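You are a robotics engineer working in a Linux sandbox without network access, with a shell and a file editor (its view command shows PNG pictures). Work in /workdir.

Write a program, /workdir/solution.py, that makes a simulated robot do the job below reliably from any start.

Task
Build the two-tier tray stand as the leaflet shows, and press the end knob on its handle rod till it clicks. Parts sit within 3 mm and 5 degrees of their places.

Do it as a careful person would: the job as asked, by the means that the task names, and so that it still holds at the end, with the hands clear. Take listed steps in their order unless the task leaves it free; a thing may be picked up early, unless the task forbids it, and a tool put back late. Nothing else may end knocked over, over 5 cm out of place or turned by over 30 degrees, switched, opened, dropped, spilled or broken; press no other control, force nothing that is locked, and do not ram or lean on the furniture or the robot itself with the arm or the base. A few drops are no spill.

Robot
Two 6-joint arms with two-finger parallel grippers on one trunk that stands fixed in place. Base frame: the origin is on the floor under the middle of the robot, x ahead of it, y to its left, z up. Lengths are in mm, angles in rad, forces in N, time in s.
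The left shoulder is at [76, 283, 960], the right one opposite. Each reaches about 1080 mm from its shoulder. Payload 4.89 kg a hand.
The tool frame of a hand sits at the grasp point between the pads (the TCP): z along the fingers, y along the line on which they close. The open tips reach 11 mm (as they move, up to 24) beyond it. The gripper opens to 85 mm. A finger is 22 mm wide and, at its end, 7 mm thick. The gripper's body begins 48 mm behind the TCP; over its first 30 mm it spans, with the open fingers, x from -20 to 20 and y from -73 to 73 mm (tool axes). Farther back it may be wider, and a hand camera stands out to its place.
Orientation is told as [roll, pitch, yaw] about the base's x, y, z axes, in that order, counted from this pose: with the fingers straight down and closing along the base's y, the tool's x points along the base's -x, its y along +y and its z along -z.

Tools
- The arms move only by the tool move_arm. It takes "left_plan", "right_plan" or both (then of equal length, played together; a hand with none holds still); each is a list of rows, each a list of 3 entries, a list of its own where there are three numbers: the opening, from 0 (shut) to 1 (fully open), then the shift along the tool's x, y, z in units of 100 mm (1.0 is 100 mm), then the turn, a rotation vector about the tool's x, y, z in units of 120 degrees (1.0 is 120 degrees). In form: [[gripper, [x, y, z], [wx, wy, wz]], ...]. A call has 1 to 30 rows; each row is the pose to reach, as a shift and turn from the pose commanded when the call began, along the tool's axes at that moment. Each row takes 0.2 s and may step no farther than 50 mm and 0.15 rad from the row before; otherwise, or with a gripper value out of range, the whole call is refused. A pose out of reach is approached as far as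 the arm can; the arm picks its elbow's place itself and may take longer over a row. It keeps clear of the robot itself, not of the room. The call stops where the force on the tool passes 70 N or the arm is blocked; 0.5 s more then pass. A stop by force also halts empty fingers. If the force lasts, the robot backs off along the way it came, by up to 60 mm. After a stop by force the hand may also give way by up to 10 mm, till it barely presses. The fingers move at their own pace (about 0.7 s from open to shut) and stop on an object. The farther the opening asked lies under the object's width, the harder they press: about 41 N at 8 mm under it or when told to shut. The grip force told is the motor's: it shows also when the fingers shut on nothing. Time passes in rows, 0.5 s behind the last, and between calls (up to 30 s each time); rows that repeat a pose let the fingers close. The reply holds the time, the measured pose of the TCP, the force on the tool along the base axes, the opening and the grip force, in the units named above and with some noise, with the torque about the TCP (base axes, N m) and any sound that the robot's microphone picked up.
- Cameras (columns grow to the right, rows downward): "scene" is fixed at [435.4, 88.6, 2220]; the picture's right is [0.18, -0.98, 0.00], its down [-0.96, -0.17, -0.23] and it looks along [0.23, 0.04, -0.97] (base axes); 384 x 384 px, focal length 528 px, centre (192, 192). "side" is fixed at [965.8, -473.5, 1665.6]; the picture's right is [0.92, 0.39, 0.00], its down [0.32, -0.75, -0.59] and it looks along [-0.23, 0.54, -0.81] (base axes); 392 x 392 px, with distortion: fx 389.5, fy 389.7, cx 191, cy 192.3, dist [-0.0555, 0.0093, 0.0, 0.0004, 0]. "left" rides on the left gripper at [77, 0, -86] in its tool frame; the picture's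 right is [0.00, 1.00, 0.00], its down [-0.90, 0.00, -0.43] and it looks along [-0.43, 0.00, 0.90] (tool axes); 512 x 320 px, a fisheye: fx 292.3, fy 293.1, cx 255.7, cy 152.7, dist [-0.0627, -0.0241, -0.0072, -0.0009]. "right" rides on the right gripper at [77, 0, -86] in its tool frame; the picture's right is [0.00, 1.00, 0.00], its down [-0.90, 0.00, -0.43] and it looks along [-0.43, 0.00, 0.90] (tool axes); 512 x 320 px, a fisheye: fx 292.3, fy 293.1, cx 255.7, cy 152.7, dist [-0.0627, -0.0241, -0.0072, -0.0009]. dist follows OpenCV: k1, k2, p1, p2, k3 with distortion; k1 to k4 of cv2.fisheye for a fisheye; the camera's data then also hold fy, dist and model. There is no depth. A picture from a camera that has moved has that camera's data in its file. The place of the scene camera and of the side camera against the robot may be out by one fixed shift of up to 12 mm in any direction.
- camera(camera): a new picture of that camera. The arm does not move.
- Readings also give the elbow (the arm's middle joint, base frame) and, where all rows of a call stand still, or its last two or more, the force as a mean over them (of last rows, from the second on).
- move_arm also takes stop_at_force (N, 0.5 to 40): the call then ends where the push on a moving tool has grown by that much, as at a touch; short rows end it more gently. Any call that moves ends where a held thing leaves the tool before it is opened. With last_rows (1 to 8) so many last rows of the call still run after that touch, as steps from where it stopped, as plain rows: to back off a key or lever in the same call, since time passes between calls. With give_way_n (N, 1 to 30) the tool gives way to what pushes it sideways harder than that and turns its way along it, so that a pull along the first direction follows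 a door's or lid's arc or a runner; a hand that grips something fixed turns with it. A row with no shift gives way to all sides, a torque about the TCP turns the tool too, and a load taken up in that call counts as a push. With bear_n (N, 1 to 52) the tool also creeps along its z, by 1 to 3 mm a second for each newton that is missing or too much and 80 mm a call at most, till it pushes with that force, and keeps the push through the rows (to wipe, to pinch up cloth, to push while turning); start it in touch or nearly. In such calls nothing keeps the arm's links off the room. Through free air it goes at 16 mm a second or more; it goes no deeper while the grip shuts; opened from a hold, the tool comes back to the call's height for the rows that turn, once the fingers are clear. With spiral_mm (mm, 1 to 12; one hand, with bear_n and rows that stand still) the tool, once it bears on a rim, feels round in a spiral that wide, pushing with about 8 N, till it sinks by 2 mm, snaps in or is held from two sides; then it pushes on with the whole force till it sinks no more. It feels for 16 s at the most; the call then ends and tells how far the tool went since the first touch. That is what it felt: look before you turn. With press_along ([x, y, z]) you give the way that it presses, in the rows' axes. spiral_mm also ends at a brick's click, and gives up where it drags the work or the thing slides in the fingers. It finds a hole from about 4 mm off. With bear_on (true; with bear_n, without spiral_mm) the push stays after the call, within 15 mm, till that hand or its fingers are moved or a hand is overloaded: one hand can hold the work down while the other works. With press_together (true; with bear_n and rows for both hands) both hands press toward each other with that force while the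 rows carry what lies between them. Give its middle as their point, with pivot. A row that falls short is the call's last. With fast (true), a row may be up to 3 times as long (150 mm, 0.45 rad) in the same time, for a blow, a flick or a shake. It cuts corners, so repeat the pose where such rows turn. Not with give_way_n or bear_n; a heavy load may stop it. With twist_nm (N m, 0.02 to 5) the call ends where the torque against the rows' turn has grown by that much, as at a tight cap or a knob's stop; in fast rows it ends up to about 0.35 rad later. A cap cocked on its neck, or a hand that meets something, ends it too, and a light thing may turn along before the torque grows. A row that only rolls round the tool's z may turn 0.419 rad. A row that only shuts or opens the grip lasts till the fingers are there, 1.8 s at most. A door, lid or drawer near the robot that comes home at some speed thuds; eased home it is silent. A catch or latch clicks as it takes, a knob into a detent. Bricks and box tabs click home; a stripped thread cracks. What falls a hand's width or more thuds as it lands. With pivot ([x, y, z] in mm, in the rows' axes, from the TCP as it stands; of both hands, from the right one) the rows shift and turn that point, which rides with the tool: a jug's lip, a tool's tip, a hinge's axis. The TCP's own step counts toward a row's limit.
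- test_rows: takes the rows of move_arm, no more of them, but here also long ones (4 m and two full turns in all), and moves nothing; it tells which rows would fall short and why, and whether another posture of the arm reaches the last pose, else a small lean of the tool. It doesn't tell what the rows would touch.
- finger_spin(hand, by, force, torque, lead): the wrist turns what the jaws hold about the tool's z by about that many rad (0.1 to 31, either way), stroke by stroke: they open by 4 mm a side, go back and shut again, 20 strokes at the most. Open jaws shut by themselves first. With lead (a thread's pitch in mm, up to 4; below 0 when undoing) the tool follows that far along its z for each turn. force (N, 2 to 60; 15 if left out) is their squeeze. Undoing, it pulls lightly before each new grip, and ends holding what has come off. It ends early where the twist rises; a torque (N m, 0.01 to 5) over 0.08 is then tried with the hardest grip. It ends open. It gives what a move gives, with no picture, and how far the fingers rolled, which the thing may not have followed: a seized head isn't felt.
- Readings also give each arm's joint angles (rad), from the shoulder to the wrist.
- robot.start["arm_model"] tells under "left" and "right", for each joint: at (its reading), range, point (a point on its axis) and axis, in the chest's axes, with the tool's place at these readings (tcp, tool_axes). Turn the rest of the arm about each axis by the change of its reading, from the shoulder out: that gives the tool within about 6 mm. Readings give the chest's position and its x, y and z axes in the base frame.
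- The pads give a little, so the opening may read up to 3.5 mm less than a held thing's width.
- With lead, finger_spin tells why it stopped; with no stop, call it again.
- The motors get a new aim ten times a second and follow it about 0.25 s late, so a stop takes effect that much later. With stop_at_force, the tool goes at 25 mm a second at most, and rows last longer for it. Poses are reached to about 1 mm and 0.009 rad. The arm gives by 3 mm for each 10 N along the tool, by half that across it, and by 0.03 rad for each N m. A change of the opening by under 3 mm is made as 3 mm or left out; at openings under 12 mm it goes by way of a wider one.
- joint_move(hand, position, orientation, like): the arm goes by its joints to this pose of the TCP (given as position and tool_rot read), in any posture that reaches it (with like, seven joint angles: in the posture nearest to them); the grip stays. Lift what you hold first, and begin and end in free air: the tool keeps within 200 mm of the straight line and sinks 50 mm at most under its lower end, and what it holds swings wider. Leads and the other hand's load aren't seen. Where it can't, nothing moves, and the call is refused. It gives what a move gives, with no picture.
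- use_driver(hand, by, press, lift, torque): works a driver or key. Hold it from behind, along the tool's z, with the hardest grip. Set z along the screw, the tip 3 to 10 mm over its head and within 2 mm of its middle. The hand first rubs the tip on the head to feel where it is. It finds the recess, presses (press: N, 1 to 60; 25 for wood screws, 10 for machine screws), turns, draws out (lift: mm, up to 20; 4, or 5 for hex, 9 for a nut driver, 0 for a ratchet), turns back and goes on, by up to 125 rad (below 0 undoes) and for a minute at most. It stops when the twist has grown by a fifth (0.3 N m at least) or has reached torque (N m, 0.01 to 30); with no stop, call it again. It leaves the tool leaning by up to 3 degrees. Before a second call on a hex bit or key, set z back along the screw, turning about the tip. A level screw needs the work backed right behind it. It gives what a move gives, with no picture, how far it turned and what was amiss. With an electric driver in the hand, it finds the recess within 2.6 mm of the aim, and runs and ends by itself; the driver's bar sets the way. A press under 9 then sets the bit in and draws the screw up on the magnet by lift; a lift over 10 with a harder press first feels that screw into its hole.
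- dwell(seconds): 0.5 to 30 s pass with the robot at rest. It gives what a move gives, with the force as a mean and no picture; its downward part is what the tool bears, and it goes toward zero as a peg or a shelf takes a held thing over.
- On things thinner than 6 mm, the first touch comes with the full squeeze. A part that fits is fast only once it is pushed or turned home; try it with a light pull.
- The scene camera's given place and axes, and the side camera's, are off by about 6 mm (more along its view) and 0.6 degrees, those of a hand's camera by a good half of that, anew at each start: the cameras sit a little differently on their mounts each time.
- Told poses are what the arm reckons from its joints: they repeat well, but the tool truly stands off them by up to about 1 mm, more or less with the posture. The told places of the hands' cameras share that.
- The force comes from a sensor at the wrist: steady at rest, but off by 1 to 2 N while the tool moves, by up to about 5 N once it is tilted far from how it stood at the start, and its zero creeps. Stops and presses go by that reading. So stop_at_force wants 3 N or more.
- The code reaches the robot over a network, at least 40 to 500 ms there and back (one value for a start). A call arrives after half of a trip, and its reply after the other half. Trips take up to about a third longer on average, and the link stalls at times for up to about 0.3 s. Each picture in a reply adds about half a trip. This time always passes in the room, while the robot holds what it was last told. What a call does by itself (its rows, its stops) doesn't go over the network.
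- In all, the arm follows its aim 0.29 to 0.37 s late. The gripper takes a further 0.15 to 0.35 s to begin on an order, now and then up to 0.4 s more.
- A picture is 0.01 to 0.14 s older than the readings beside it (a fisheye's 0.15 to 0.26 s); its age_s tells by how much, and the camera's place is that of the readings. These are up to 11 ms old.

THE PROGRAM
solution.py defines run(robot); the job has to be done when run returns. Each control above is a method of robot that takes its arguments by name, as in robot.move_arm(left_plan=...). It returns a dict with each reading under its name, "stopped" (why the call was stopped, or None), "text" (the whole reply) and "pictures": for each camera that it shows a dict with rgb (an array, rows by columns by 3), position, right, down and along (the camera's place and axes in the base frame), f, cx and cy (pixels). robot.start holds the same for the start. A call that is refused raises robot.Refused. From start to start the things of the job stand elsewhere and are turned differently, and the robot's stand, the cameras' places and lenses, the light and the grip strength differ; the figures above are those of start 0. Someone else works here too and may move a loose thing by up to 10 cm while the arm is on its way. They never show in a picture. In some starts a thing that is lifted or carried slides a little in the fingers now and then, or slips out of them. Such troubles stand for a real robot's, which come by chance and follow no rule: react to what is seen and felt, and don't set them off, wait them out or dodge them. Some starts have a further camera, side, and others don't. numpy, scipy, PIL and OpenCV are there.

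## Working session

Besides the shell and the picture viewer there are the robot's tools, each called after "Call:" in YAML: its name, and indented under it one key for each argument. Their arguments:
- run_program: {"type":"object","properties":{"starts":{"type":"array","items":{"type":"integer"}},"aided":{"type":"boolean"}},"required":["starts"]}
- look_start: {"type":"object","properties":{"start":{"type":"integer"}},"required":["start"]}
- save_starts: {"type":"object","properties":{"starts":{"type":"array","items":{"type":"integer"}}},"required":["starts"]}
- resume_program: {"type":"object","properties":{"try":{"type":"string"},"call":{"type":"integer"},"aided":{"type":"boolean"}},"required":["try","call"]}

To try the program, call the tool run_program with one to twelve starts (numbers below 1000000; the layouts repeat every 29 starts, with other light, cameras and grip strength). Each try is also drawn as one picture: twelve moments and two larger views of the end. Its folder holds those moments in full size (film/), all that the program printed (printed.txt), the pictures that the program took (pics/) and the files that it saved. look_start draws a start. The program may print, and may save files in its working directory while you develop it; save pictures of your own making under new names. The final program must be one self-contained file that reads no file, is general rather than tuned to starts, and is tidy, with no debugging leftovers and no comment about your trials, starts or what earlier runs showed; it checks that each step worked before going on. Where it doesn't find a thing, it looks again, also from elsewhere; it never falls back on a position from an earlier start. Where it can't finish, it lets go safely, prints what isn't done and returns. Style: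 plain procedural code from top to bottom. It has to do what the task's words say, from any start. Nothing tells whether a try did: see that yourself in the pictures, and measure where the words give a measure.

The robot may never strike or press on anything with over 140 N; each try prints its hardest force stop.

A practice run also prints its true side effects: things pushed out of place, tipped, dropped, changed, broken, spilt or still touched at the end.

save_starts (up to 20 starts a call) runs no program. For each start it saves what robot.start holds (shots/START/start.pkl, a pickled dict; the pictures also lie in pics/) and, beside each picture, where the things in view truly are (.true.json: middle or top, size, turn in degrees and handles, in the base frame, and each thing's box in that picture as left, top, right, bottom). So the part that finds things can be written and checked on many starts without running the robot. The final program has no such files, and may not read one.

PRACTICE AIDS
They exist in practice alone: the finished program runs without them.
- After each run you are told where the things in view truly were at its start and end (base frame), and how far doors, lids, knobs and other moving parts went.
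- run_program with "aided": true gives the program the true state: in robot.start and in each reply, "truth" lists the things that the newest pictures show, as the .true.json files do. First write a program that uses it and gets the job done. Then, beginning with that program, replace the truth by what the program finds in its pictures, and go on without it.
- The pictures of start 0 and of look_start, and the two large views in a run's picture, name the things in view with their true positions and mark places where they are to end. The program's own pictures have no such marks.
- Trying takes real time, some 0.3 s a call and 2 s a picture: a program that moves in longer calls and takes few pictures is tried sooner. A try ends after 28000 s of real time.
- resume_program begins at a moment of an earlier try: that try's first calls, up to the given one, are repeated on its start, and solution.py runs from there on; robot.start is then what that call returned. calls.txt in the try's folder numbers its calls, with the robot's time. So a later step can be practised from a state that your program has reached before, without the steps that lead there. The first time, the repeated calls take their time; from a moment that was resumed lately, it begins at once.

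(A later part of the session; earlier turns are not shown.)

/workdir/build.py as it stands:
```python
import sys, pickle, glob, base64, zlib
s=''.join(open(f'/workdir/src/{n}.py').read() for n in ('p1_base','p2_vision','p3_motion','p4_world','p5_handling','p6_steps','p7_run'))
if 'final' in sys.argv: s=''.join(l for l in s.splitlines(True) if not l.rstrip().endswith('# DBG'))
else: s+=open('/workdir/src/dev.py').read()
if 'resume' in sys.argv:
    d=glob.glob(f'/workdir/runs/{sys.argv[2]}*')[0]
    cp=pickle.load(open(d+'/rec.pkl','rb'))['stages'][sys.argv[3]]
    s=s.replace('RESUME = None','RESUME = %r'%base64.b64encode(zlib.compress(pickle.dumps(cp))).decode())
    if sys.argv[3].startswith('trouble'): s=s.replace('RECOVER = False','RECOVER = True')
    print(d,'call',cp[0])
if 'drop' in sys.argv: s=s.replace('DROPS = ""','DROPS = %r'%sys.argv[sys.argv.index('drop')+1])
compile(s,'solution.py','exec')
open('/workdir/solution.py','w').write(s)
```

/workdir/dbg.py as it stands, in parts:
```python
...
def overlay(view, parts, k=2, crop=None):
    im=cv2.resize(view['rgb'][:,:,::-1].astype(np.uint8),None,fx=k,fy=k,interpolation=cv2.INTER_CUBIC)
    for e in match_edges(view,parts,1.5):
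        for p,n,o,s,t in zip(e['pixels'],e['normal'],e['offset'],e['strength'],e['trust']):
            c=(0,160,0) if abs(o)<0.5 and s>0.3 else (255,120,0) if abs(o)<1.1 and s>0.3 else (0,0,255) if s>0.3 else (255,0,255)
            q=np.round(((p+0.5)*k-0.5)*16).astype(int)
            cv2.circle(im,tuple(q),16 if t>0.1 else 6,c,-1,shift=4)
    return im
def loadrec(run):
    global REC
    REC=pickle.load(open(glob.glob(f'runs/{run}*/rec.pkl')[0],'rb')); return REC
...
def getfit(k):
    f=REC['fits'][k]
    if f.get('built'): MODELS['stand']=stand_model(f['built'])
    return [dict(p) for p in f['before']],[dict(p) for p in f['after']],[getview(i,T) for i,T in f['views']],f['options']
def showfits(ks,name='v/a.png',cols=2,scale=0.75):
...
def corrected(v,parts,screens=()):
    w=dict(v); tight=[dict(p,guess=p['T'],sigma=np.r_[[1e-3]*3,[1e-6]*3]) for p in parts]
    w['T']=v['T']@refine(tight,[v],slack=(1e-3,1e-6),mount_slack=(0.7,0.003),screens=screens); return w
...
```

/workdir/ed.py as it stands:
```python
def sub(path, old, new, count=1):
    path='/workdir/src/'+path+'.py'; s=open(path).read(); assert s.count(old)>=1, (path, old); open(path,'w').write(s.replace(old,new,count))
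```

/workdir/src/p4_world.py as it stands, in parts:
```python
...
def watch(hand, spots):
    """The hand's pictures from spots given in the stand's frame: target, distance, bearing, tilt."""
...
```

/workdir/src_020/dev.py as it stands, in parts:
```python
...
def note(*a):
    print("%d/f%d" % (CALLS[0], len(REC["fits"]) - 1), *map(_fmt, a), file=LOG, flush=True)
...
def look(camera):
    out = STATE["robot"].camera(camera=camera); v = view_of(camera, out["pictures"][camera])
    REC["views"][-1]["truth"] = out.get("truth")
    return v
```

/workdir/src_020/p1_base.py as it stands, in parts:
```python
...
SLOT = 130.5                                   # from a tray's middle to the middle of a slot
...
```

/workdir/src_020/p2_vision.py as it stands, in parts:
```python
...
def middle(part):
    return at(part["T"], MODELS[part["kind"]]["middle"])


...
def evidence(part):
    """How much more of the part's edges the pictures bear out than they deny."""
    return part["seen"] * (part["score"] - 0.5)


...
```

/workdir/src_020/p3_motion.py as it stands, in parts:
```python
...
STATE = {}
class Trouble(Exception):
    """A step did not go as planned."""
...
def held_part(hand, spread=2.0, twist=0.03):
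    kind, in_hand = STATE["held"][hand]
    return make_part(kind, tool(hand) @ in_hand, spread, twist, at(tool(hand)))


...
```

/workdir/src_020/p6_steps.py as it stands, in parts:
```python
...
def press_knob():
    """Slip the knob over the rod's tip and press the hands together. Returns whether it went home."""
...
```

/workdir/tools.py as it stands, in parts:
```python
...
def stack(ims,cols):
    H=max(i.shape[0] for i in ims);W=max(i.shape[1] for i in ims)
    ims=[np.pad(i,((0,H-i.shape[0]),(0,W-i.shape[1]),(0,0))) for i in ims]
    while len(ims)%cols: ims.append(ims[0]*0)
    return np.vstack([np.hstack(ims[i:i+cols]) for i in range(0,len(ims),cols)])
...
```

```bash
cd /workdir && grep -E "TROUBLE|MOVED|BLOCKED|unclear|make way|put down" runs/025*/log.txt | cut -c6-150; echo; grep -A12 "second hole" runs/025_start37/log.txt | cut -c1-220 | tail -3; grep -B14 -A12 "TROUBLE" runs/025_start37/log.txt | cut -c1-260
```

```text
025_start29/log.txt:62/f39   hold unclear 0.72 121.23
025_start29/log.txt:105/f60   hold unclear 0.52 122.68
025_start30/log.txt:60/f38   hold unclear 0.79 125.96
025_start30/log.txt:62/f43   hold unclear 0.80 123.96
025_start30/log.txt:102/f63   hold unclear 0.79 125.94
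025_start30/log.txt:147/f84   hold unclear 0.76 113.10
025_start31/log.txt:43/f34   hold unclear 0.53 100.84
025_start31/log.txt:46/f44   hold unclear 0.44 121.97
025_start31/log.txt:87/f64   hold unclear 0.72 101.36
025_start31/log.txt:90/f74   hold unclear 0.79 103.33
025_start31/log.txt:131/f94   hold unclear 0.71 129.89
025_start31/log.txt:132/f103 TROUBLE narrow the part slipped out of the left hand 
025_start31/log.txt:165/f120   hold unclear 0.72 132.58
025_start31/log.txt:287/f175 TROUBLE knob the part slipped out of the right hand 
025_start32/log.txt:46/f35   hold unclear 0.37 122.02
025_start32/log.txt:91/f56   hold unclear 0.76 122.98
025_start32/log.txt:94/f66   hold unclear 0.57 122.85
025_start32/log.txt:134/f86   hold unclear 0.77 149.38
025_start32/log.txt:136/f96   hold unclear 0.33 148.51
025_start32/log.txt:142/f108   hold unclear 0.43 636.10
025_start33/log.txt:59/f39   hold unclear 0.80 121.09
025_start33/log.txt:62/f46   hold unclear 0.80 122.14
025_start33/log.txt:101/f63   hold unclear 0.77 125.14
025_start34/log.txt:59/f37   hold unclear 0.77 128.00
025_start35/log.txt:59/f39   hold unclear 0.67 109.06
025_start35/log.txt:62/f49   hold unclear 0.62 122.04
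025_start35/log.txt:111/f71   hold unclear 0.78 108.68
025_start35/log.txt:114/f77   hold unclear 0.67 106.35
025_start35/log.txt:279/f141 TROUBLE knob the part slipped out of the right hand 
025_start36/log.txt:46/f36   hold unclear 0.74 116.72
025_start36/log.txt:86/f56   hold unclear 0.79 117.49
025_start36/log.txt:89/f60   hold unclear 0.80 115.48
025_start36/log.txt:226/f117 MOVED?
025_start37/log.txt:59/f38   hold unclear 0.76 107.39
025_start37/log.txt:61/f44   hold unclear 0.78 106.29
025_start37/log.txt:89/f61   hold unclear 0.61 249.04
025_start37/log.txt:114/f80   hold unclear 0.75 106.60
025_start37/log.txt:116/f84   hold unclear 0.64 105.98
025_start37/log.txt:260/f132 TROUBLE rod the rod does not sit in its place 
025_start38/log.txt:59/f38   hold unclear 0.76 123.11
025_start38/log.txt:62/f48   hold unclear 0.64 125.66
025_start38/log.txt:103/f68   hold unclear 0.80 123.41
025_start38/log.txt:106/f78   hold unclear 0.45 121.50
025_start40/log.txt:60/f39   hold unclear 0.79 107.66
025_start40/log.txt:63/f48   hold unclear 0.79 108.59
025_start40/log.txt:67/f58   hold unclear 0.79 233.80
025_start40/log.txt:109/f75   hold unclear 0.78 107.90
025_start40/log.txt:112/f85   hold unclear 0.79 109.93
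025_start40/log.txt:116/f94   hold unclear 0.79 233.09
025_start40/log.txt:157/f113 MOVED?

247/f128   settled [0.22, -0.2, 0.01] [-0.0034, -0.0015, 0.002]
248/f128   push left 21 went [0.1, -21.1, -0.3] [-1.0, 0.7, -3.1] None
253/f129   measured [849.77, 96.32, 740.93] -0.21 ((0.84 1378.99) (0.90 402.43))
240/f127   measured [849.69, 98.25, 740.41] -0.43 ((0.90 1293.11) (0.88 429.59))
240/f128     parts wide:(0.92 211 [-0.004, -0.004, -0.0089]) left upright:(0.83 192 [0.16, 1.19, 0.04]) right upright:(0.86 175 [-0.18, -0.09, -0.06]) narrow:(0.91 710 [-0.03, 0.44, 0.12])
240/f128   in hand left rod change [-0.38, 0.21, 0.31] [-0.0004, 0.0002, 0.0002] 0.89 426.75
240/f128   line up [-0.28, 0.3, 0.41] [-0.0034, -0.0015, 0.002]
247/f128   settled [0.22, -0.2, 0.01] [-0.0034, -0.0015, 0.002]
248/f128   push left 21 went [0.1, -21.1, -0.3] [-1.0, 0.7, -3.1] None
253/f129   measured [849.77, 96.32, 740.93] -0.21 ((0.84 1378.99) (0.90 402.43))
253/f130     parts wide:(0.92 224 [-0.0051, 0.0195, -0.0185]) left upright:(0.83 216 [0.46, -1.22, 0.02]) right upright:(0.81 159 [-0.1, -2.13, 0.01]) narrow:(0.88 776 [-0.03, -1.21, 0.19])
253/f130   in hand left rod change [-0.81, -0.24, -0.95] [0.0004, 0.0067, -0.0013] 0.90 407.73
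253/f130 threaded right 9.19 [0.67, -3.29, 201.28]
254/f130   push left 14.81 went [0.1, -14.9, -0.2] [-0.8, 0.2, -2.6] None
260/f131   measured [850.69, 97.99, 739.61] -0.45 ((0.86 1149.93) (0.82 313.81))
260/f132     parts wide:(0.90 277 [-0.0119, 0.0035, 0.0026]) left upright:(0.78 179 [0.17, 0.41, -0.09]) right upright:(0.72 104 [-0.0132, 0.0615, 0.002]) narrow:(0.86 583 [0.37, 0.03, -0.0])
260/f132 seated rod [-0.39, 0.57, -5.02] [0.0038, -0.0035, -0.0003]
260/f132 TROUBLE rod the rod does not sit in its place 
260/f132 === stage trouble rod 0 t 434.20
275/f134   measured [850.76, 99.08, 738.88] -0.28 ((0.88 1972.24))
275/f135     parts wide:(0.92 364 [-0.0051, 0.0008, -0.0099]) left upright:(0.73 191 [0.21, 0.01, 0.02]) right upright:(0.73 231 [0.07, 0.14, -0.02]) narrow:(0.91 1183 [0.13, -0.15, 0.08])
275/f136   measured [850.92, 99.14, 738.93] -0.27 ((0.91 1895.87) (0.79 578.84))
275/f137     parts wide:(0.93 361 [-0.0047, 0.0005, -0.0087]) left upright:(0.76 168 [0.22, 0.02, 0.01]) right upright:(0.75 209 [0.03, 0.17, -0.02]) narrow:(0.93 1154 [0.11, -0.13, 0.07])
275/f137 seated rod [-0.62, 0.53, -0.29] [0.0019, -0.0019, 0.0]
275/f137 === stage fetch knob t 463.30
281/f139   tried knob [757.54, -285.26, 752.5] [0.0, 0.0, 1.0] 0.83 105.16 0.77
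281/f141   tried knob [756.2, -286.19, 753.89] [-0.99, -0.16, -0.01] 0.47 96.47 0.18
281/f143   tried knob [757.17, -285.85, 753.47] [-0.81, -0.58, -0.0] 0.59 97.14 0.16
281/f145   tried knob [757.99, -285.69, 752.72] [-0.42, -0.91, -0.0] 0.62 97.03 0.17
281/f147   tried knob [758.03, -286.31, 751.96] [-0.18, -0.98, 0.01] 0.51 97.29 0.16
```

```bash
cd /workdir && grep -hE "seated" runs/025*/log.txt | sed 's/^[^ ]* //' | sort | cut -c1-110
```

```text
seated knob [-0.55, 0.65, 0.8] [-0.0003, -0.0039, -0.0003]
seated knob [-0.7, 0.01, 0.03] [-0.0001, -0.0054, -0.0001]
seated knob [-0.84, 0.31, 0.32] [0.0004, -0.0018, -0.0002]
seated knob [-1.06, 0.63, 0.52] [-0.0009, -0.0036, -0.0]
seated knob [-1.12, 0.24, -0.49] [0.0015, -0.0043, -0.0008]
seated knob [-1.18, 0.08, -0.12] [-0.0007, -0.0036, -0.0001]
seated knob [-1.25, 0.18, 0.26] [-0.0005, -0.0024, -0.0002]
seated knob [-1.4, 0.34, 0.63] [-0.0006, -0.005, -0.0005]
seated knob [-1.45, 0.34, -0.57] [-0.0005, -0.0057, -0.0005]
seated knob [-1.52, 0.33, -0.17] [0.0004, -0.004, 0.0003]
seated knob [-1.87, 0.41, -0.34] [-0.0007, -0.0045, 0.001]
seated knob [0.45, -0.17, 4.43] [0.0027, 0.0011, -0.0019]
seated left upright [0.01, 0.88, 0.13] [0.0021, -0.0018, -0.0039]
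seated left upright [0.06, 0.61, 0.37] [0.0002, 0.0021, 0.0006]
seated left upright [0.13, 0.67, 0.12] [0.0012, -0.0005, -0.001]
seated left upright [0.2, 0.23, 0.25] [-0.0007, 0.0008, -0.0046]
seated left upright [0.2, 0.98, 0.22] [0.0014, -0.0021, 0.0013]
seated left upright [0.36, 0.77, -0.17] [0.0026, -0.0011, -0.0039]
seated left upright [0.4, 0.45, 0.08] [-0.0008, 0.0028, 0.0008]
seated left upright [0.41, 0.89, 0.32] [-0.0003, -0.0003, 0.0004]
seated left upright [0.43, 0.89, 0.15] [0.0002, 0.0006, 0.0004]
seated left upright [0.6, 0.76, 0.11] [0.0014, 0.0016, 0.0012]
seated left upright [0.7, 0.25, 0.41] [0.003, 0.0028, 0.0042]
seated left upright [0.7, 0.67, 0.38] [0.0003, 0.0033, -0.0023]
seated narrow [-0.07, 0.23, 1.26] [-0.001, -0.0109, -0.0018]
seated narrow [-0.13, -0.53, 0.83] [-0.0007, -0.0038, -0.0032]
seated narrow [-0.28, 0.62, 1.56] [-0.0013, -0.0085, -0.0001]
seated narrow [-0.35, -0.56, 0.9] [0.0007, -0.009, -0.0012]
seated narrow [0.1, -0.63, 0.99] [-0.0009, -0.0076, -0.0]
seated narrow [0.15, -0.34, 1.68] [-0.0008, -0.0142, 0.0021]
seated narrow [0.19, 0.05, 0.95] [0.0002, -0.0121, -0.0007]
seated narrow [0.58, -0.03, 1.11] [-0.0004, -0.009, 0.0003]
seated narrow [0.62, -0.42, 1.41] [-0.0009, -0.0137, 0.0004]
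seated narrow [0.7, -0.47, 1.35] [-0.0008, -0.0112, 0.0024]
seated narrow [0.78, -0.04, 1.21] [-0.0007, -0.0101, 0.0027]
seated narrow [0.82, 0.23, 1.4] [-0.0025, -0.013, -0.002]
seated right upright [0.11, -0.42, 0.43] [-0.0003, -0.001, 0.0003]
seated right upright [0.22, 0.12, 0.51] [0.0014, -0.0001, -0.0004]
seated right upright [0.31, -0.16, 0.7] [0.001, -0.0012, -0.0074]
seated right upright [0.32, -0.03, 0.43] [-0.0017, 0.0005, 0.0026]
seated right upright [0.36, -0.03, 0.38] [-0.001, 0.0004, 0.0]
seated right upright [0.39, -0.05, 0.61] [-0.0001, -0.0008, 0.0007]
seated right upright [0.4, -0.33, 0.48] [0.0011, -0.0009, -0.0002]
seated right upright [0.45, -0.12, 0.49] [-0.0007, 0.0004, 0.0012]
seated right upright [0.46, 0.02, 0.62] [0.002, -0.002, -0.0024]
seated right upright [0.54, -0.34, 0.64] [0.0005, -0.001, -0.0018]
seated right upright [0.6, 0.02, 0.47] [0.0027, -0.0014, -0.0022]
seated right upright [0.61, -0.05, 0.49] [0.003, -0.002, -0.0035]
seated rod [-0.35, -0.06, -1.59] [0.004, -0.01, -0.0016]
seated rod [-0.39, 0.57, -5.02] [0.0038, -0.0035, -0.0003]
seated rod [-0.44, 0.48, 1.22] [0.0011, -0.002, -0.0005]
seated rod [-0.55, -0.52, -2.38] [0.0013, 0.0012, -0.0054]
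seated rod [-0.59, 0.15, -4.28] [0.0017, -0.0017, -0.0011]
seated rod [-0.62, 0.53, -0.29] [0.0019, -0.0019, 0.0]
seated rod [-0.65, -0.15, -4.03] [0.0057, -0.0058, -0.0001]
seated rod [-0.71, 0.09, 1.32] [-0.0006, 0.0002, -0.0014]
seated rod [-0.73, 0.22, 0.37] [-0.002, 0.0009, -0.001]
seated rod [-0.79, 0.07, 0.83] [-0.0027, 0.0052, 0.0003]
seated rod [-1.12, -0.07, 1.04] [-0.002, 0.0035, 0.0001]
seated rod [-1.25, -0.19, 1.29] [-0.0038, 0.0096, -0.002]
seated rod [0.46, 0.13, -0.9] [-0.0003, 0.0008, -0.0008]
```

```bash
cd /workdir && grep -E "seated knob \[0.45|seated rod.*-4\.|seated rod.*-2\.38" runs/025*/log.txt; cat t_off.py | head -70
```

```text
runs/025_start31/log.txt:261/f155 seated rod [-0.65, -0.15, -4.03] [0.0057, -0.0058, -0.0001]
runs/025_start32/log.txt:225/f142 seated rod [-0.55, -0.52, -2.38] [0.0013, 0.0012, -0.0054]
runs/025_start33/log.txt:230/f103 seated rod [-0.59, 0.15, -4.28] [0.0017, -0.0017, -0.0011]
runs/025_start35/log.txt:340/f274 seated knob [0.45, -0.17, 4.43] [0.0027, 0.0011, -0.0019]
exec(open('dbg.py').read())
for n in ('p3_motion','p4_world','p5_handling','p6_steps','p7_run'): exec(open(f'src/{n}.py').read())
def note(*a): pass
def stage(*a): pass
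def keep(*a): pass
class _R: pass
def boot(s):
    r=_R(); r.start=pickle.load(open(f'shots/{s}/start.pkl','rb')); wake(r); return r
def restore(run,name,s=0):
    R=loadrec(run); boot(s); cp=R['stages'][name][1]
    STATE.update({k:v for k,v in cp.items() if k not in('views','close_views')})
    for k in ('views','close_views'):
        STATE[k]=[]
        for r in cp[k]:
            v=make_view(r['picture'],np.eye(4),r['hands'],r['tint']); v['T']=r['T']; STATE[k].append(v)
    return R
def frames(run,idx,cols=2,k=1.5):
    fs=sorted(glob.glob(f'runs/{run}*/film/*'))
    cv2.imwrite('v/a.png',stack([cv2.resize(cv2.imread(fs[i]),None,fx=k,fy=k) for i in idx],cols))
```

```bash
cd /workdir && cat dbg.py
```

```text
import pickle, json, time, sys, glob
from tools import stack, load
exec(open('src/p1_base.py').read()+open('src/p2_vision.py').read())
np.set_printoptions(suppress=True,precision=3,linewidth=160)
def overlay(view, parts, k=2, crop=None):
    im=cv2.resize(view['rgb'][:,:,::-1].astype(np.uint8),None,fx=k,fy=k,interpolation=cv2.INTER_CUBIC)
    for e in match_edges(view,parts,1.5):
        for p,n,o,s,t in zip(e['pixels'],e['normal'],e['offset'],e['strength'],e['trust']):
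            c=(0,160,0) if abs(o)<0.5 and s>0.3 else (255,120,0) if abs(o)<1.1 and s>0.3 else (0,0,255) if s>0.3 else (255,0,255)
            q=np.round(((p+0.5)*k-0.5)*16).astype(int)
            cv2.circle(im,tuple(q),16 if t>0.1 else 6,c,-1,shift=4)
    return im
def loadrec(run):
    global REC
    REC=pickle.load(open(glob.glob(f'runs/{run}*/rec.pkl')[0],'rb')); return REC
def getview(i,T=None):
    r=REC['views'][i]; v=make_view(r['picture'],np.eye(4),r['hands'],r['tint']); v['T']=r['T'] if T is None else T; return v
def getfit(k):
    f=REC['fits'][k]
    if f.get('built'): MODELS['stand']=stand_model(f['built'])
    return [dict(p) for p in f['before']],[dict(p) for p in f['after']],[getview(i,T) for i,T in f['views']],f['options']
def showfits(ks,name='v/a.png',cols=2,scale=0.75):
    ims=[]
    for k in ks:
        b,a,vs,o=getfit(k)
        for v in vs:
            w=dict(v); sc=o.get('screens',[])
            tight=[dict(p,guess=p['T'],sigma=np.r_[[1e-3]*3,[1e-6]*3]) for p in a]
            w['T']=v['T']@refine(tight,[v],slack=(1e-3,1e-6),mount_slack=(0.7,0.003),screens=sc)
            im=overlay(w,a); cv2.putText(im,f'f{k}',(5,25),0,0.8,(0,0,255),2); ims.append(im)
    cv2.imwrite(name,cv2.resize(stack(ims,cols),None,fx=scale,fy=scale,interpolation=cv2.INTER_AREA))
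def corrected(v,parts,screens=()):
    w=dict(v); tight=[dict(p,guess=p['T'],sigma=np.r_[[1e-3]*3,[1e-6]*3]) for p in parts]
    w['T']=v['T']@refine(tight,[v],slack=(1e-3,1e-6),mount_slack=(0.7,0.003),screens=screens); return w
def crop(v,parts,c,half=32,k=6):
    im=cv2.resize(v['rgb'][:,:,::-1].astype(np.uint8),None,fx=k,fy=k,interpolation=cv2.INTER_CUBIC)
    ov=overlay(v,parts,k)
    p=project(v,c); x,y=np.clip((p*k).astype(int),0,None); h=half*k
    f=lambda a: cv2.copyMakeBorder(a,h,h,h,h,cv2.BORDER_CONSTANT)[y:y+2*h,x:x+2*h]
    return [f(im),f(ov)]
```

```bash
cd /workdir && rm -f v/a.png && python3 - <<'E'
exec(open('/workdir/t_off.py').read())
ims=[]
for run,k in (('025_start37',132),('025_start33',103),('025_start35',274)):
    loadrec(run); b,a,vs,o=getfit(k)
    for v in vs: ims.append(overlay(corrected(v,a),a))
cv2.imwrite('v/a.png',cv2.resize(stack(ims,2),None,fx=0.75,fy=0.75,interpolation=cv2.INTER_AREA))
E
```

```text
(no output)
```

View /workdir/v/a.png

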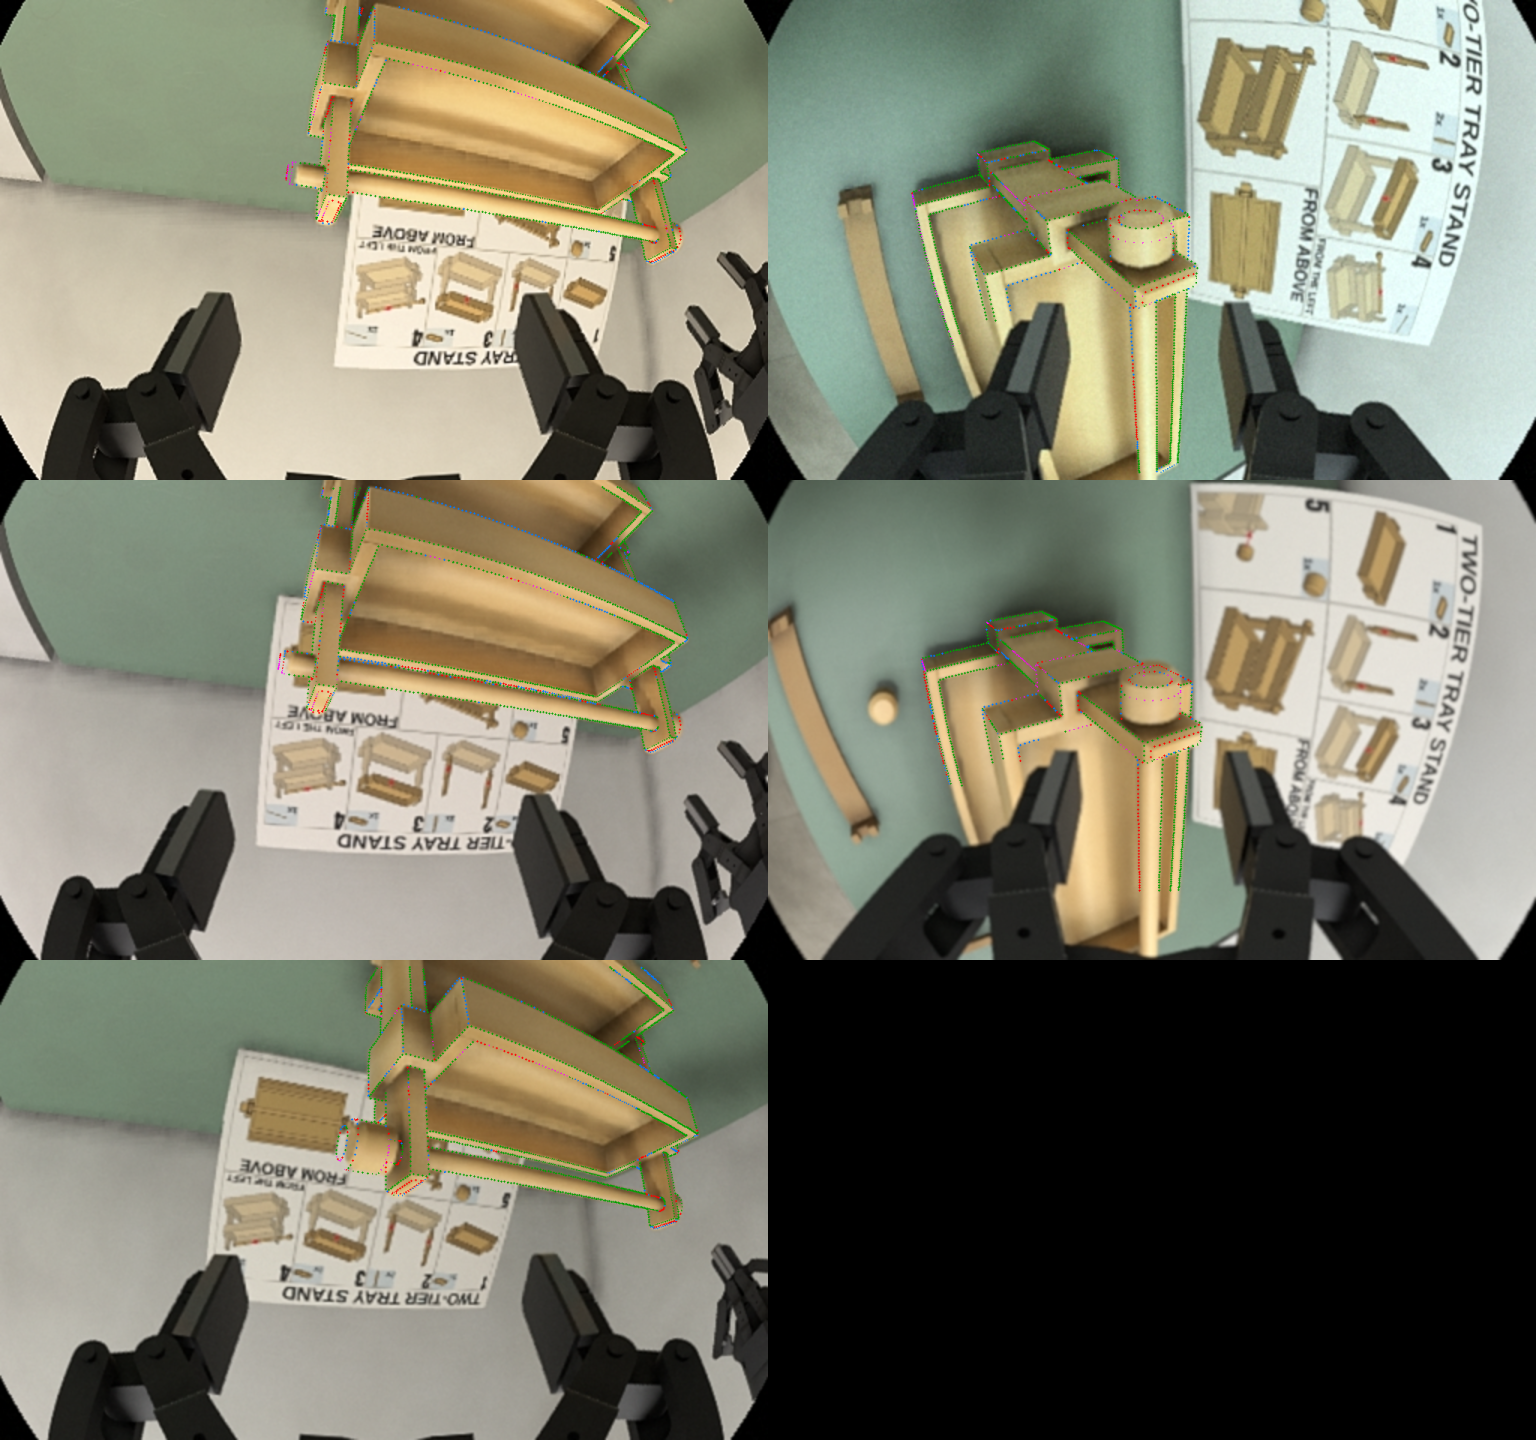

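```bash
cd /workdir && for s in 31 32 38; do echo == $s; grep -A9 "hold unclear 0.[345]" runs/025_start$s/log.txt | grep -E "unclear|in hand" | cut -c1-150; done; echo; grep -h "in hand" runs/025*/log.txt | python3 -c "
import sys,re,json,numpy as np
for l in sys.stdin:
    a=re.findall(r'\[[^\]]*\]',l); d=np.linalg.norm(json.loads(a[0])); r=np.linalg.norm(json.loads(a[1]))
    if d>4 or r>0.06: print(l.strip())
"
```

```text
== 31
43/f34   hold unclear 0.53 100.84
43/f43   in hand right upright change [-2.02, -0.48, 2.88] [-0.0093, 0.0917, 0.002] 0.72 111.92
46/f44   hold unclear 0.44 121.97
46/f53   in hand right upright change [1.36, -0.9, 2.46] [0.0057, 0.0517, -0.001] 0.78 128.40
== 32
46/f35   hold unclear 0.37 122.02
46/f43   in hand right upright change [-1.87, -0.72, 3.51] [0.01, 0.12, -0.0] 0.83 137.47
50/f44   in hand right upright change [-0.25, 0.16, -0.12] [-0.0046, -0.004, 0.0] 0.86 278.35
94/f66   hold unclear 0.57 122.85
94/f75   in hand right upright change [-1.88, -0.88, 0.66] [-0.0026, -0.0108, 0.002] 0.81 121.91
136/f96   hold unclear 0.33 148.51
136/f105   in hand left narrow change [33.25, 0.65, 8.32] [0.0185, 0.0012, 0.0022] 0.91 155.42
142/f108   hold unclear 0.43 636.10
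142/f117   in hand left narrow change [-36.83, -0.82, -3.74] [-0.0168, -0.0002, -0.001] 0.88 617.32
== 38
106/f78   hold unclear 0.45 121.50
106/f82   in hand right upright change [-2.12, -0.43, 4.02] [0.01, 0.14, -0.0] 0.90 137.15
110/f83   in hand right upright change [-0.22, -0.04, 0.17] [-0.0071, 0.0016, -0.0001] 0.90 278.75

147/f93   in hand left narrow change [4.75, 0.88, 3.04] [0.0185, 0.0047, 0.0023] 0.90 112.10
155/f96   in hand left narrow change [-4.85, -0.9, -3.01] [-0.0139, 0.0015, -0.0009] 0.81 584.03
43/f43   in hand right upright change [-2.02, -0.48, 2.88] [-0.0093, 0.0917, 0.002] 0.72 111.92
105/f86   in hand left upright change [3.67, 0.15, 2.6] [-0.0082, -0.0123, -0.0084] 0.89 224.72
131/f103   in hand left narrow change [-12.12, 0.59, 2.02] [0.0182, 0.0064, 0.0025] 0.80 130.90
210/f143   in hand left rod change [-0.71, 0.44, -0.27] [-0.0008, 0.0884, -0.0021] 0.78 434.50
46/f43   in hand right upright change [-1.87, -0.72, 3.51] [0.01, 0.12, -0.0] 0.83 137.47
134/f95   in hand left narrow change [0.04, -1.67, 4.21] [-0.0023, 0.0045, 0.0027] 0.86 150.50
136/f105   in hand left narrow change [33.25, 0.65, 8.32] [0.0185, 0.0012, 0.0022] 0.91 155.42
142/f117   in hand left narrow change [-36.83, -0.82, -3.74] [-0.0168, -0.0002, -0.001] 0.88 617.32
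59/f48   in hand right upright change [-0.97, 1.65, 2.3] [0.0058, 0.0714, 0.0034] 0.83 123.27
89/f70   in hand left upright change [17.7, 0.63, 17.53] [0.0067, -0.0015, 0.0124] 0.88 211.13
116/f93   in hand right upright change [-2.02, 0.79, 1.36] [0.0113, 0.0834, 0.0046] 0.83 121.86
135/f98   in hand left upright change [3.74, -0.11, 3.77] [-0.0066, -0.0105, -0.0017] 0.88 246.75
62/f57   in hand right upright change [-2.18, -0.95, 2.08] [0.0001, 0.0619, -0.0023] 0.86 130.66
106/f82   in hand right upright change [-2.12, -0.43, 4.02] [0.01, 0.14, -0.0] 0.90 137.15
185/f76   in hand left rod change [2.61, 0.35, -3.09] [-0.0006, -0.0165, 0.0055] 0.92 411.42
```

```bash
cd /workdir && sed -n '/^134\//,/^150\//p' runs/025_start32/log.txt | cut -c1-170 | head -50; rm -f v/a.png; python3 - <<'E'
exec(open('/workdir/t_off.py').read())
R=loadrec('025_start32')
best=max(range(97,106),key=lambda k: evidence(R['fits'][k]['after'][0]))
showfits([96,best],scale=0.75)
E
```

```text
134/f86   hold unclear 0.77 149.38
134/f88   tried narrow [929.68, 589.8, 714.46] [0.57, 0.58, 0.58] 0.11 102.60
134/f89   tried narrow [908.03, 568.26, 764.31] [0.61, 0.6, 0.53] 0.03 110.24
134/f90   tried narrow [865.46, 525.16, 766.55] [-0.0, 0.02, 1.0] 0.61 182.41
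134/f91   tried narrow [824.06, 484.02, 767.8] [0.01, 0.01, 1.0] 0.64 173.92
134/f92   tried narrow [845.7, 504.66, 771.3] [0.08, -0.07, 0.99] 0.80 188.59
134/f93   tried narrow [868.0, 527.47, 765.71] [-0.01, 0.02, 1.0] 0.63 189.48
134/f94   tried narrow [952.27, 613.79, 742.52] [0.48, 0.49, 0.73] 0.16 63.48
134/f95   tried narrow [861.35, 520.27, 771.12] [0.08, -0.07, 0.99] 0.80 189.92
134/f95   in hand left narrow change [0.04, -1.67, 4.21] [-0.0023, 0.0045, 0.0027] 0.86 150.50
134/f95   carry at 1017.74 0
135/f95 === stage insert narrow t 276.20
136/f96   hold unclear 0.33 148.51
136/f98   tried narrow [815.68, 86.05, 1004.95] [-0.02, 0.01, 1.0] 0.89 157.42
136/f99   tried narrow [815.82, 88.81, 1004.93] [-0.02, 0.01, 1.0] 0.88 158.32
136/f100   tried narrow [816.52, 81.06, 1003.57] [-0.07, 0.17, 0.98] 0.44 120.97
136/f101   tried narrow [813.38, 42.58, 1005.37] [-0.02, 0.01, 1.0] 0.91 155.42
136/f102   tried narrow [814.68, 79.65, 1010.53] [0.01, 0.19, 0.98] 0.49 133.84
136/f103   tried narrow [814.11, 58.5, 997.8] [-0.01, 0.3, 0.95] 0.43 153.94
136/f104   tried narrow [815.97, 91.39, 1005.27] [-0.02, 0.01, 1.0] 0.88 161.19
136/f105   tried narrow [815.71, 86.03, 1004.37] [-0.02, 0.01, 1.0] 0.89 157.41
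136/f105   in hand left narrow change [33.25, 0.65, 8.32] [0.0185, 0.0012, 0.0022] 0.91 155.42
142/f106   measured [816.61, 76.94, 738.57] -4.21 ((0.84 723.05) (0.54 636.25))
142/f107   measured [816.72, 76.83, 738.74] -4.23 ((0.84 726.86) (0.60 627.49))
142/f108   hold unclear 0.43 636.10
142/f110   tried narrow [818.01, 113.29, 999.69] [0.02, 0.0, 1.0] 0.88 617.32
142/f111   tried narrow [818.01, 113.14, 999.68] [0.02, 0.0, 1.0] 0.87 617.34
142/f112   tried narrow [817.16, 99.88, 956.76] [0.05, 0.07, 1.0] 0.31 740.96
142/f113   tried narrow [814.09, 109.12, 962.71] [0.06, 0.01, 1.0] 0.39 712.09
142/f114   tried narrow [818.16, 122.59, 999.37] [0.02, 0.0, 1.0] 0.77 614.43
142/f115   tried narrow [816.35, 92.82, 999.58] [0.02, 0.0, 1.0] 0.60 628.23
142/f116   tried narrow [817.5, 112.85, 992.33] [0.03, 0.07, 1.0] 0.50 616.64
142/f117   tried narrow [818.04, 111.07, 990.64] [-0.03, -0.18, 0.98] 0.18 669.33
142/f117   in hand left narrow change [-36.83, -0.82, -3.74] [-0.0168, -0.0002, -0.001] 0.88 617.32
142/f118   measured [816.82, 77.34, 738.71] -4.14 ((0.84 730.56) (0.86 615.36))
142/f119     parts wide:(0.91 170 [0.0012, -0.0016, -0.0042]) left upright:(0.85 271 [0.17, 1.27, 0.01]) right upright:(0.80 286 [0.07, -0.32, 0.03])
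142/f119   in hand left narrow change [0.58, 0.41, 0.03] [0.0008, 0.0015, 0.0007] 0.86 614.14
142/f119   line up [-0.28, -34.67, -9.97] [0.0038, -0.0191, 0.0041]
144/f119   settled [-0.02, -0.02, -0.42] [0.0026, -0.0, 0.0023]
149/f120   measured [816.65, 77.38, 738.77] -4.14 ((0.84 709.06) (0.89 644.47))
149/f121     parts wide:(0.90 174 [0.0011, -0.0004, -0.0048]) left upright:(0.85 250 [0.11, 1.53, 0.03]) right upright:(0.84 285 [0.23, -0.1, 0.03])
149/f121   in hand left narrow change [-0.1, 0.25, -0.26] [-0.001, 0.0003, -0.0014] 0.89 646.95
149/f121   line up [0.21, 0.22, -0.56] [0.0028, -0.001, 0.0018]
150/f121   settled [0.31, 0.02, 0.04] [0.0028, -0.001, 0.0018]
```

View /workdir/v/a.png

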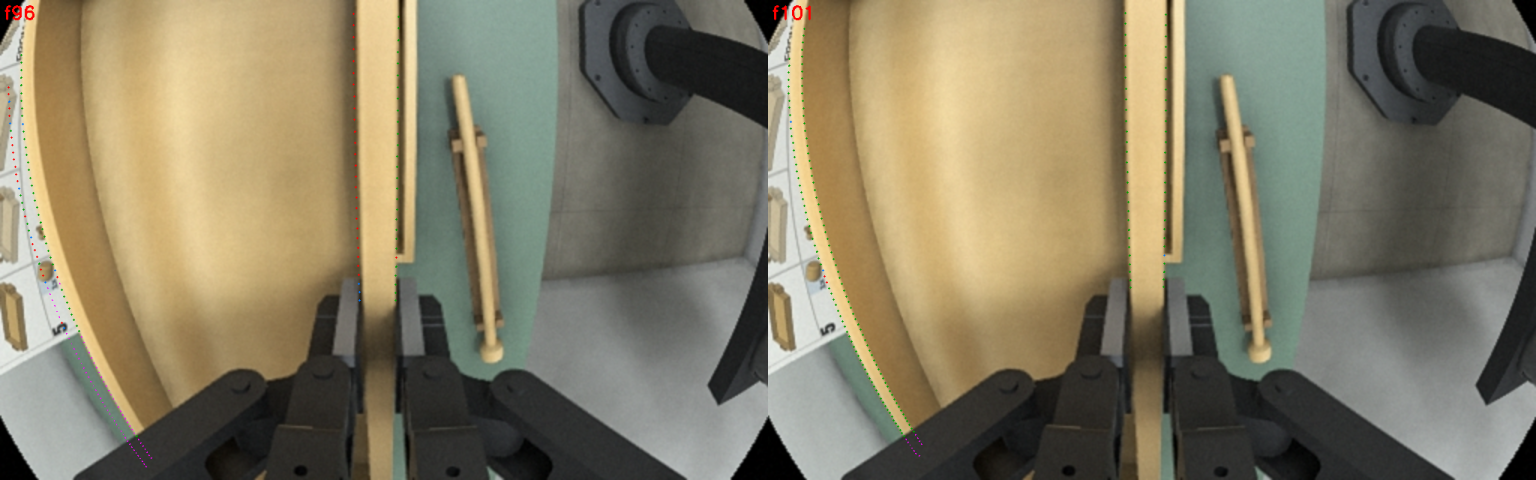

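```bash
cd /workdir && python3 - <<'E'
from ed import sub
sub('p5_handling','''        part = max(slid, key=evidence, default=part)
''','''        before = middle(held_part(hand))
        part = max(slid, key=lambda other: evidence(other) - 0.3 * np.linalg.norm(middle(other) - before), default=part)
''')
sub('p6_steps','''def hole(side):
''','''TIP_SPOTS = [((0, -SLOT, 200), 230, 0.2, tilt) for tilt in (0.9, 0.25)]


def hole(side):
''')
sub('p6_steps','''# ---------------------------------------------------------------- step 4: the rod

TIP''','''# ---------------------------------------------------------------- step 4: the rod

TIP''')
sub('p6_steps','''watch("right", [((0, -SLOT + 30, 190), 240, 0.3, 1.0)]) + [look("left")])''','''watch("right", TIP_SPOTS))''')
sub('p6_steps','''watch("right", [((0, -SLOT - 10, 190), 230, 0.4, 1.1)]))''','''watch("right", TIP_SPOTS))''')
sub('p6_steps','''    home = press_knob()
    note("clicked", home)  # DBG''','''    STATE["clicked"] = press_knob()
    note("clicked", STATE["clicked"])  # DBG''')
sub('p6_steps','''    if not home:
        raise Trouble("the knob did not click")''','''    if not STATE["clicked"]:
        raise Trouble("the knob did not click")''')
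sub('p7_run','''    if not STATE["held"] and name != "knob":''','''    if not STATE["held"] and (name != "knob" or STATE["clicked"]):''')
sub('p7_run','''stand=None, built={}, held={}, blocked=[], makeshift=False)''','''stand=None, built={}, held={}, blocked=[],
                 makeshift=False, clicked=False)''')
sub('dev','''    STATE.setdefault("makeshift", False)''','''    STATE.setdefault("makeshift", False); STATE.setdefault("clicked", False)''')
E
python3 build.py drop upright:right:0.35:2:40,upright:left:0.35:2:30,knob:right:0.5:2:30,rod:left:0.5:2:40,narrow:left:0.4:2:30
```

```text
(no output)
```

Call:
run_program:
  starts: [41,42,43,44,45,46,47,48]
  aided: true

```text
start 41: the program ran to its end; ended at 657 s after 357 calls; force stops 0; side effects: none; picture: runs/026_start41/film.png
truly, at the start (base frame, mm): wide pine tray middle [882.0, 52.0, 758.0], turned -85.0 degrees; narrow pine tray middle [903.0, 377.0, 758.0], turned -34.0 degrees; pine upright middle [846.0, -204.0, 761.0], turned -169.0 degrees; pine upright middle [862.0, -292.0, 761.0], turned -169.0 degrees; handle rod middle [732.0, 29.0, 764.0], turned 178.0 degrees; end knob middle [849.0, -391.0, 751.0], turned 26.0 degrees; rod rest middle [732.0, 35.0, 752.0], turned -92.0 degrees; batten rest middle [860.0, -247.0, 748.0], turned -79.0 degrees
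truly, at the end (base frame, mm): wide pine tray middle [870.0, 77.0, 758.0], turned -90.0 degrees; narrow pine tray middle [870.0, 77.0, 883.0], turned -90.0 degrees; pine upright middle [870.0, -54.0, 855.0], turned -90.0 degrees; pine upright middle [870.0, 208.0, 855.0], turned -90.0 degrees; handle rod middle [870.0, 81.0, 945.0], turned 180.0 degrees; end knob middle [870.0, -73.0, 945.0], turned 180.0 degrees
left upright: the part is far off its way
rod: the part slipped out of the left hand

start 42: the program ran to its end; ended at 766 s after 348 calls; force stops 0; side effects: none; picture: runs/026_start42/film.png
truly, at the start (base frame, mm): wide pine tray middle [877.0, 158.0, 758.0], turned 93.0 degrees; narrow pine tray middle [782.0, 484.0, 758.0], turned -104.0 degrees; pine upright middle [703.0, -126.0, 761.0], turned -175.0 degrees; pine upright middle [710.0, -216.0, 761.0], turned -175.0 degrees; handle rod middle [687.0, 117.0, 764.0], turned 167.0 degrees; end knob middle [767.0, -313.0, 751.0], turned -12.0 degrees; batten rest middle [713.0, -171.0, 748.0], turned -85.0 degrees; rod rest middle [688.0, 124.0, 752.0], turned -103.0 degrees
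truly, at the end (base frame, mm): wide pine tray middle [840.0, 107.0, 758.0], turned 87.0 degrees; narrow pine tray middle [834.0, 132.0, 868.0], turned -81.0 degrees; pine upright middle [834.0, -24.0, 855.0], turned -93.0 degrees; pine upright middle [848.0, 240.0, 855.0], turned -93.0 degrees; handle rod middle [687.0, 117.0, 764.0], turned 167.0 degrees; end knob middle [767.0, -313.0, 751.0], turned -12.0 degrees; batten rest middle [713.0, -171.0, 748.0], turned -85.0 degrees
narrow: the part slipped out of the left hand
narrow: no narrow is to be seen
narrow: no narrow is to be seen
narrow: no narrow is to be seen
narrow: no narrow is to be seen
narrow: no narrow is to be seen
Not done: narrow, rod, knob

start 43: the program ran to its end; ended at 565 s after 321 calls; force stops 0; side effects: none; picture: runs/026_start43/film.png
truly, at the start (base frame, mm): wide pine tray middle [848.0, 80.0, 758.0], turned -84.0 degrees; narrow pine tray middle [912.0, 452.0, 758.0], turned 99.0 degrees; pine upright middle [808.0, -246.0, 761.0], turned -169.0 degrees; pine upright middle [825.0, -334.0, 761.0], turned -169.0 degrees; handle rod middle [673.0, 48.0, 764.0], turned 166.0 degrees; end knob middle [797.0, -135.0, 751.0], turned -8.0 degrees; rod rest middle [674.0, 54.0, 752.0], turned -104.0 degrees
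truly, at the end (base frame, mm): wide pine tray middle [848.0, 80.0, 758.0], turned -84.0 degrees; narrow pine tray middle [848.0, 79.0, 883.0], turned 96.0 degrees; pine upright middle [835.0, 209.0, 855.0], turned -84.0 degrees; pine upright middle [862.0, -51.0, 855.0], turned -84.0 degrees; handle rod middle [847.0, 83.0, 945.0], turned 6.0 degrees; end knob middle [864.0, -70.0, 945.0], turned -174.0 degrees; batten rest middle [823.0, -289.0, 748.0], turned -79.0 degrees
rod: the part slipped out of the left hand

start 44: the program ran to its end; ended at 735 s after 360 calls; force stops 0; side effects: none; picture: runs/026_start44/film.png
truly, at the start (base frame, mm): wide pine tray middle [881.0, 205.0, 758.0], turned -103.0 degrees; narrow pine tray middle [766.0, 507.0, 758.0], turned -174.0 degrees; pine upright middle [732.0, -89.0, 761.0], turned -173.0 degrees; pine upright middle [742.0, -179.0, 761.0], turned -173.0 degrees; handle rod middle [701.0, 147.0, 764.0], turned 176.0 degrees; end knob middle [779.0, 9.0, 751.0], turned -29.0 degrees; batten rest middle [743.0, -133.0, 748.0], turned -83.0 degrees; rod rest middle [701.0, 153.0, 752.0], turned -94.0 degrees
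truly, at the end (base frame, mm): wide pine tray middle [839.0, 168.0, 758.0], turned -90.0 degrees; narrow pine tray middle [839.0, 168.0, 883.0], turned -90.0 degrees; pine upright middle [839.0, 299.0, 855.0], turned -90.0 degrees; pine upright middle [840.0, 37.0, 855.0], turned -90.0 degrees; handle rod middle [839.0, 174.0, 945.0], turned 0.0 degrees; end knob middle [840.0, 20.0, 945.0], turned -180.0 degrees; rod rest middle [701.0, 153.0, 752.0], turned -94.0 degrees
narrow: the part slipped out of the left hand
narrow: the part slipped out of the left hand
rod: the parts are not where they should be

start 45: the program ran to its end; ended at 780 s after 387 calls; force stops 0; side effects: none; picture: runs/026_start45/film.png
truly, at the start (base frame, mm): wide pine tray middle [860.0, 137.0, 758.0], turned -87.0 degrees; narrow pine tray middle [760.0, 431.0, 758.0], turned -5.0 degrees; pine upright middle [887.0, -114.0, 761.0], turned 151.0 degrees; pine upright middle [843.0, -193.0, 761.0], turned 151.0 degrees; handle rod middle [668.0, 91.0, 764.0], turned -174.0 degrees; end knob middle [699.0, -210.0, 751.0], turned -56.0 degrees; rod rest middle [667.0, 97.0, 752.0], turned -84.0 degrees
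truly, at the end (base frame, mm): wide pine tray middle [859.0, 137.0, 758.0], turned -87.0 degrees; narrow pine tray middle [859.0, 137.0, 883.0], turned -86.0 degrees; pine upright middle [851.0, 267.0, 855.0], turned -87.0 degrees; pine upright middle [867.0, 6.0, 855.0], turned -86.0 degrees; handle rod middle [858.0, 142.0, 945.0], turned 3.0 degrees; end knob middle [868.0, -12.0, 945.0], turned 3.0 degrees
left upright: the part slipped out of the right hand
knob: the part slipped out of the right hand

start 46: the program ran to its end; ended at 883 s after 433 calls; force stops 0; side effects: none; picture: runs/026_start46/film.png
truly, at the start (base frame, mm): wide pine tray middle [874.0, 120.0, 758.0], turned -95.0 degrees; narrow pine tray middle [910.0, 454.0, 758.0], turned 166.0 degrees; pine upright middle [863.0, -150.0, 761.0], turned -173.0 degrees; pine upright middle [874.0, -239.0, 761.0], turned -173.0 degrees; handle rod middle [711.0, 272.0, 764.0], turned -174.0 degrees; end knob middle [672.0, 37.0, 751.0], turned 88.0 degrees; rod rest middle [710.0, 279.0, 752.0], turned -84.0 degrees
truly, at the end (base frame, mm): wide pine tray middle [874.0, 120.0, 758.0], turned -95.0 degrees; narrow pine tray middle [874.0, 120.0, 883.0], turned 85.0 degrees; pine upright middle [885.0, 250.0, 855.0], turned -95.0 degrees; pine upright middle [863.0, -10.0, 855.0], turned -95.0 degrees; handle rod middle [874.0, 124.0, 945.0], turned -5.0 degrees; end knob middle [861.0, -29.0, 945.0], turned -5.0 degrees; rod rest middle [710.0, 279.0, 752.0], turned -85.0 degrees
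right upright: the part slipped out of the right hand
narrow: the part slipped out of the left hand
knob: the part slipped out of the right hand

start 47: the program ran to its end; ended at 679 s after 363 calls; force stops 0; side effects: none; picture: runs/026_start47/film.png
truly, at the start (base frame, mm): wide pine tray middle [877.0, 30.0, 758.0], turned -100.0 degrees; narrow pine tray middle [824.0, 421.0, 758.0], turned 124.0 degrees; pine upright middle [880.0, -300.0, 761.0], turned 155.0 degrees; pine upright middle [842.0, -381.0, 761.0], turned 155.0 degrees; handle rod middle [692.0, -5.0, 764.0], turned 180.0 degrees; end knob middle [945.0, -167.0, 751.0], turned 162.0 degrees; rod rest middle [692.0, 2.0, 752.0], turned -90.0 degrees; batten rest middle [867.0, -343.0, 748.0], turned -115.0 degrees
truly, at the end (base frame, mm): wide pine tray middle [840.0, 88.0, 758.0], turned -90.0 degrees; narrow pine tray middle [840.0, 88.0, 883.0], turned 89.0 degrees; pine upright middle [841.0, 219.0, 855.0], turned -90.0 degrees; pine upright middle [839.0, -43.0, 855.0], turned -90.0 degrees; handle rod middle [840.0, 93.0, 945.0], turned 0.0 degrees; end knob middle [839.0, -61.0, 945.0], turned 0.0 degrees; batten rest middle [867.0, -343.0, 748.0], turned -115.0 degrees
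left upright: the part slipped out of the right hand
rod: the part slipped out of the left hand

start 48: the program ran to its end; ended at 964 s after 471 calls; force stops 0; side effects: ts rod rest tipped; ts rod rest on the floor; ts rod on the floor; picture: runs/026_start48/film.png
truly, at the start (base frame, mm): wide pine tray middle [825.0, 166.0, 758.0], turned 79.0 degrees; narrow pine tray middle [793.0, 500.0, 758.0], turned 163.0 degrees; pine upright middle [842.0, -102.0, 761.0], turned -179.0 degrees; pine upright middle [843.0, -192.0, 761.0], turned -179.0 degrees; handle rod middle [660.0, 171.0, 764.0], turned -174.0 degrees; end knob middle [667.0, -34.0, 751.0], turned 24.0 degrees; rod rest middle [658.0, 178.0, 752.0], turned -84.0 degrees; batten rest middle [849.0, -147.0, 748.0], turned -89.0 degrees
truly, at the end (base frame, mm): wide pine tray middle [846.0, 99.0, 758.0], turned 87.0 degrees; narrow pine tray middle [845.0, 99.0, 883.0], turned 87.0 degrees; pine upright middle [840.0, -32.0, 855.0], turned -93.0 degrees; pine upright middle [852.0, 230.0, 855.0], turned -93.0 degrees; handle rod middle [122.0, 447.0, 10.0], turned 47.0 degrees; end knob middle [667.0, -34.0, 751.0], turned 24.0 degrees
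narrow: the part slipped out of the left hand
rod: no rod is to be seen
rod: no rod is to be seen
rod: no rod is to be seen
rod: no rod is to be seen
rod: no rod is to be seen
rod: no rod is to be seen
Not done: rod, knob
```

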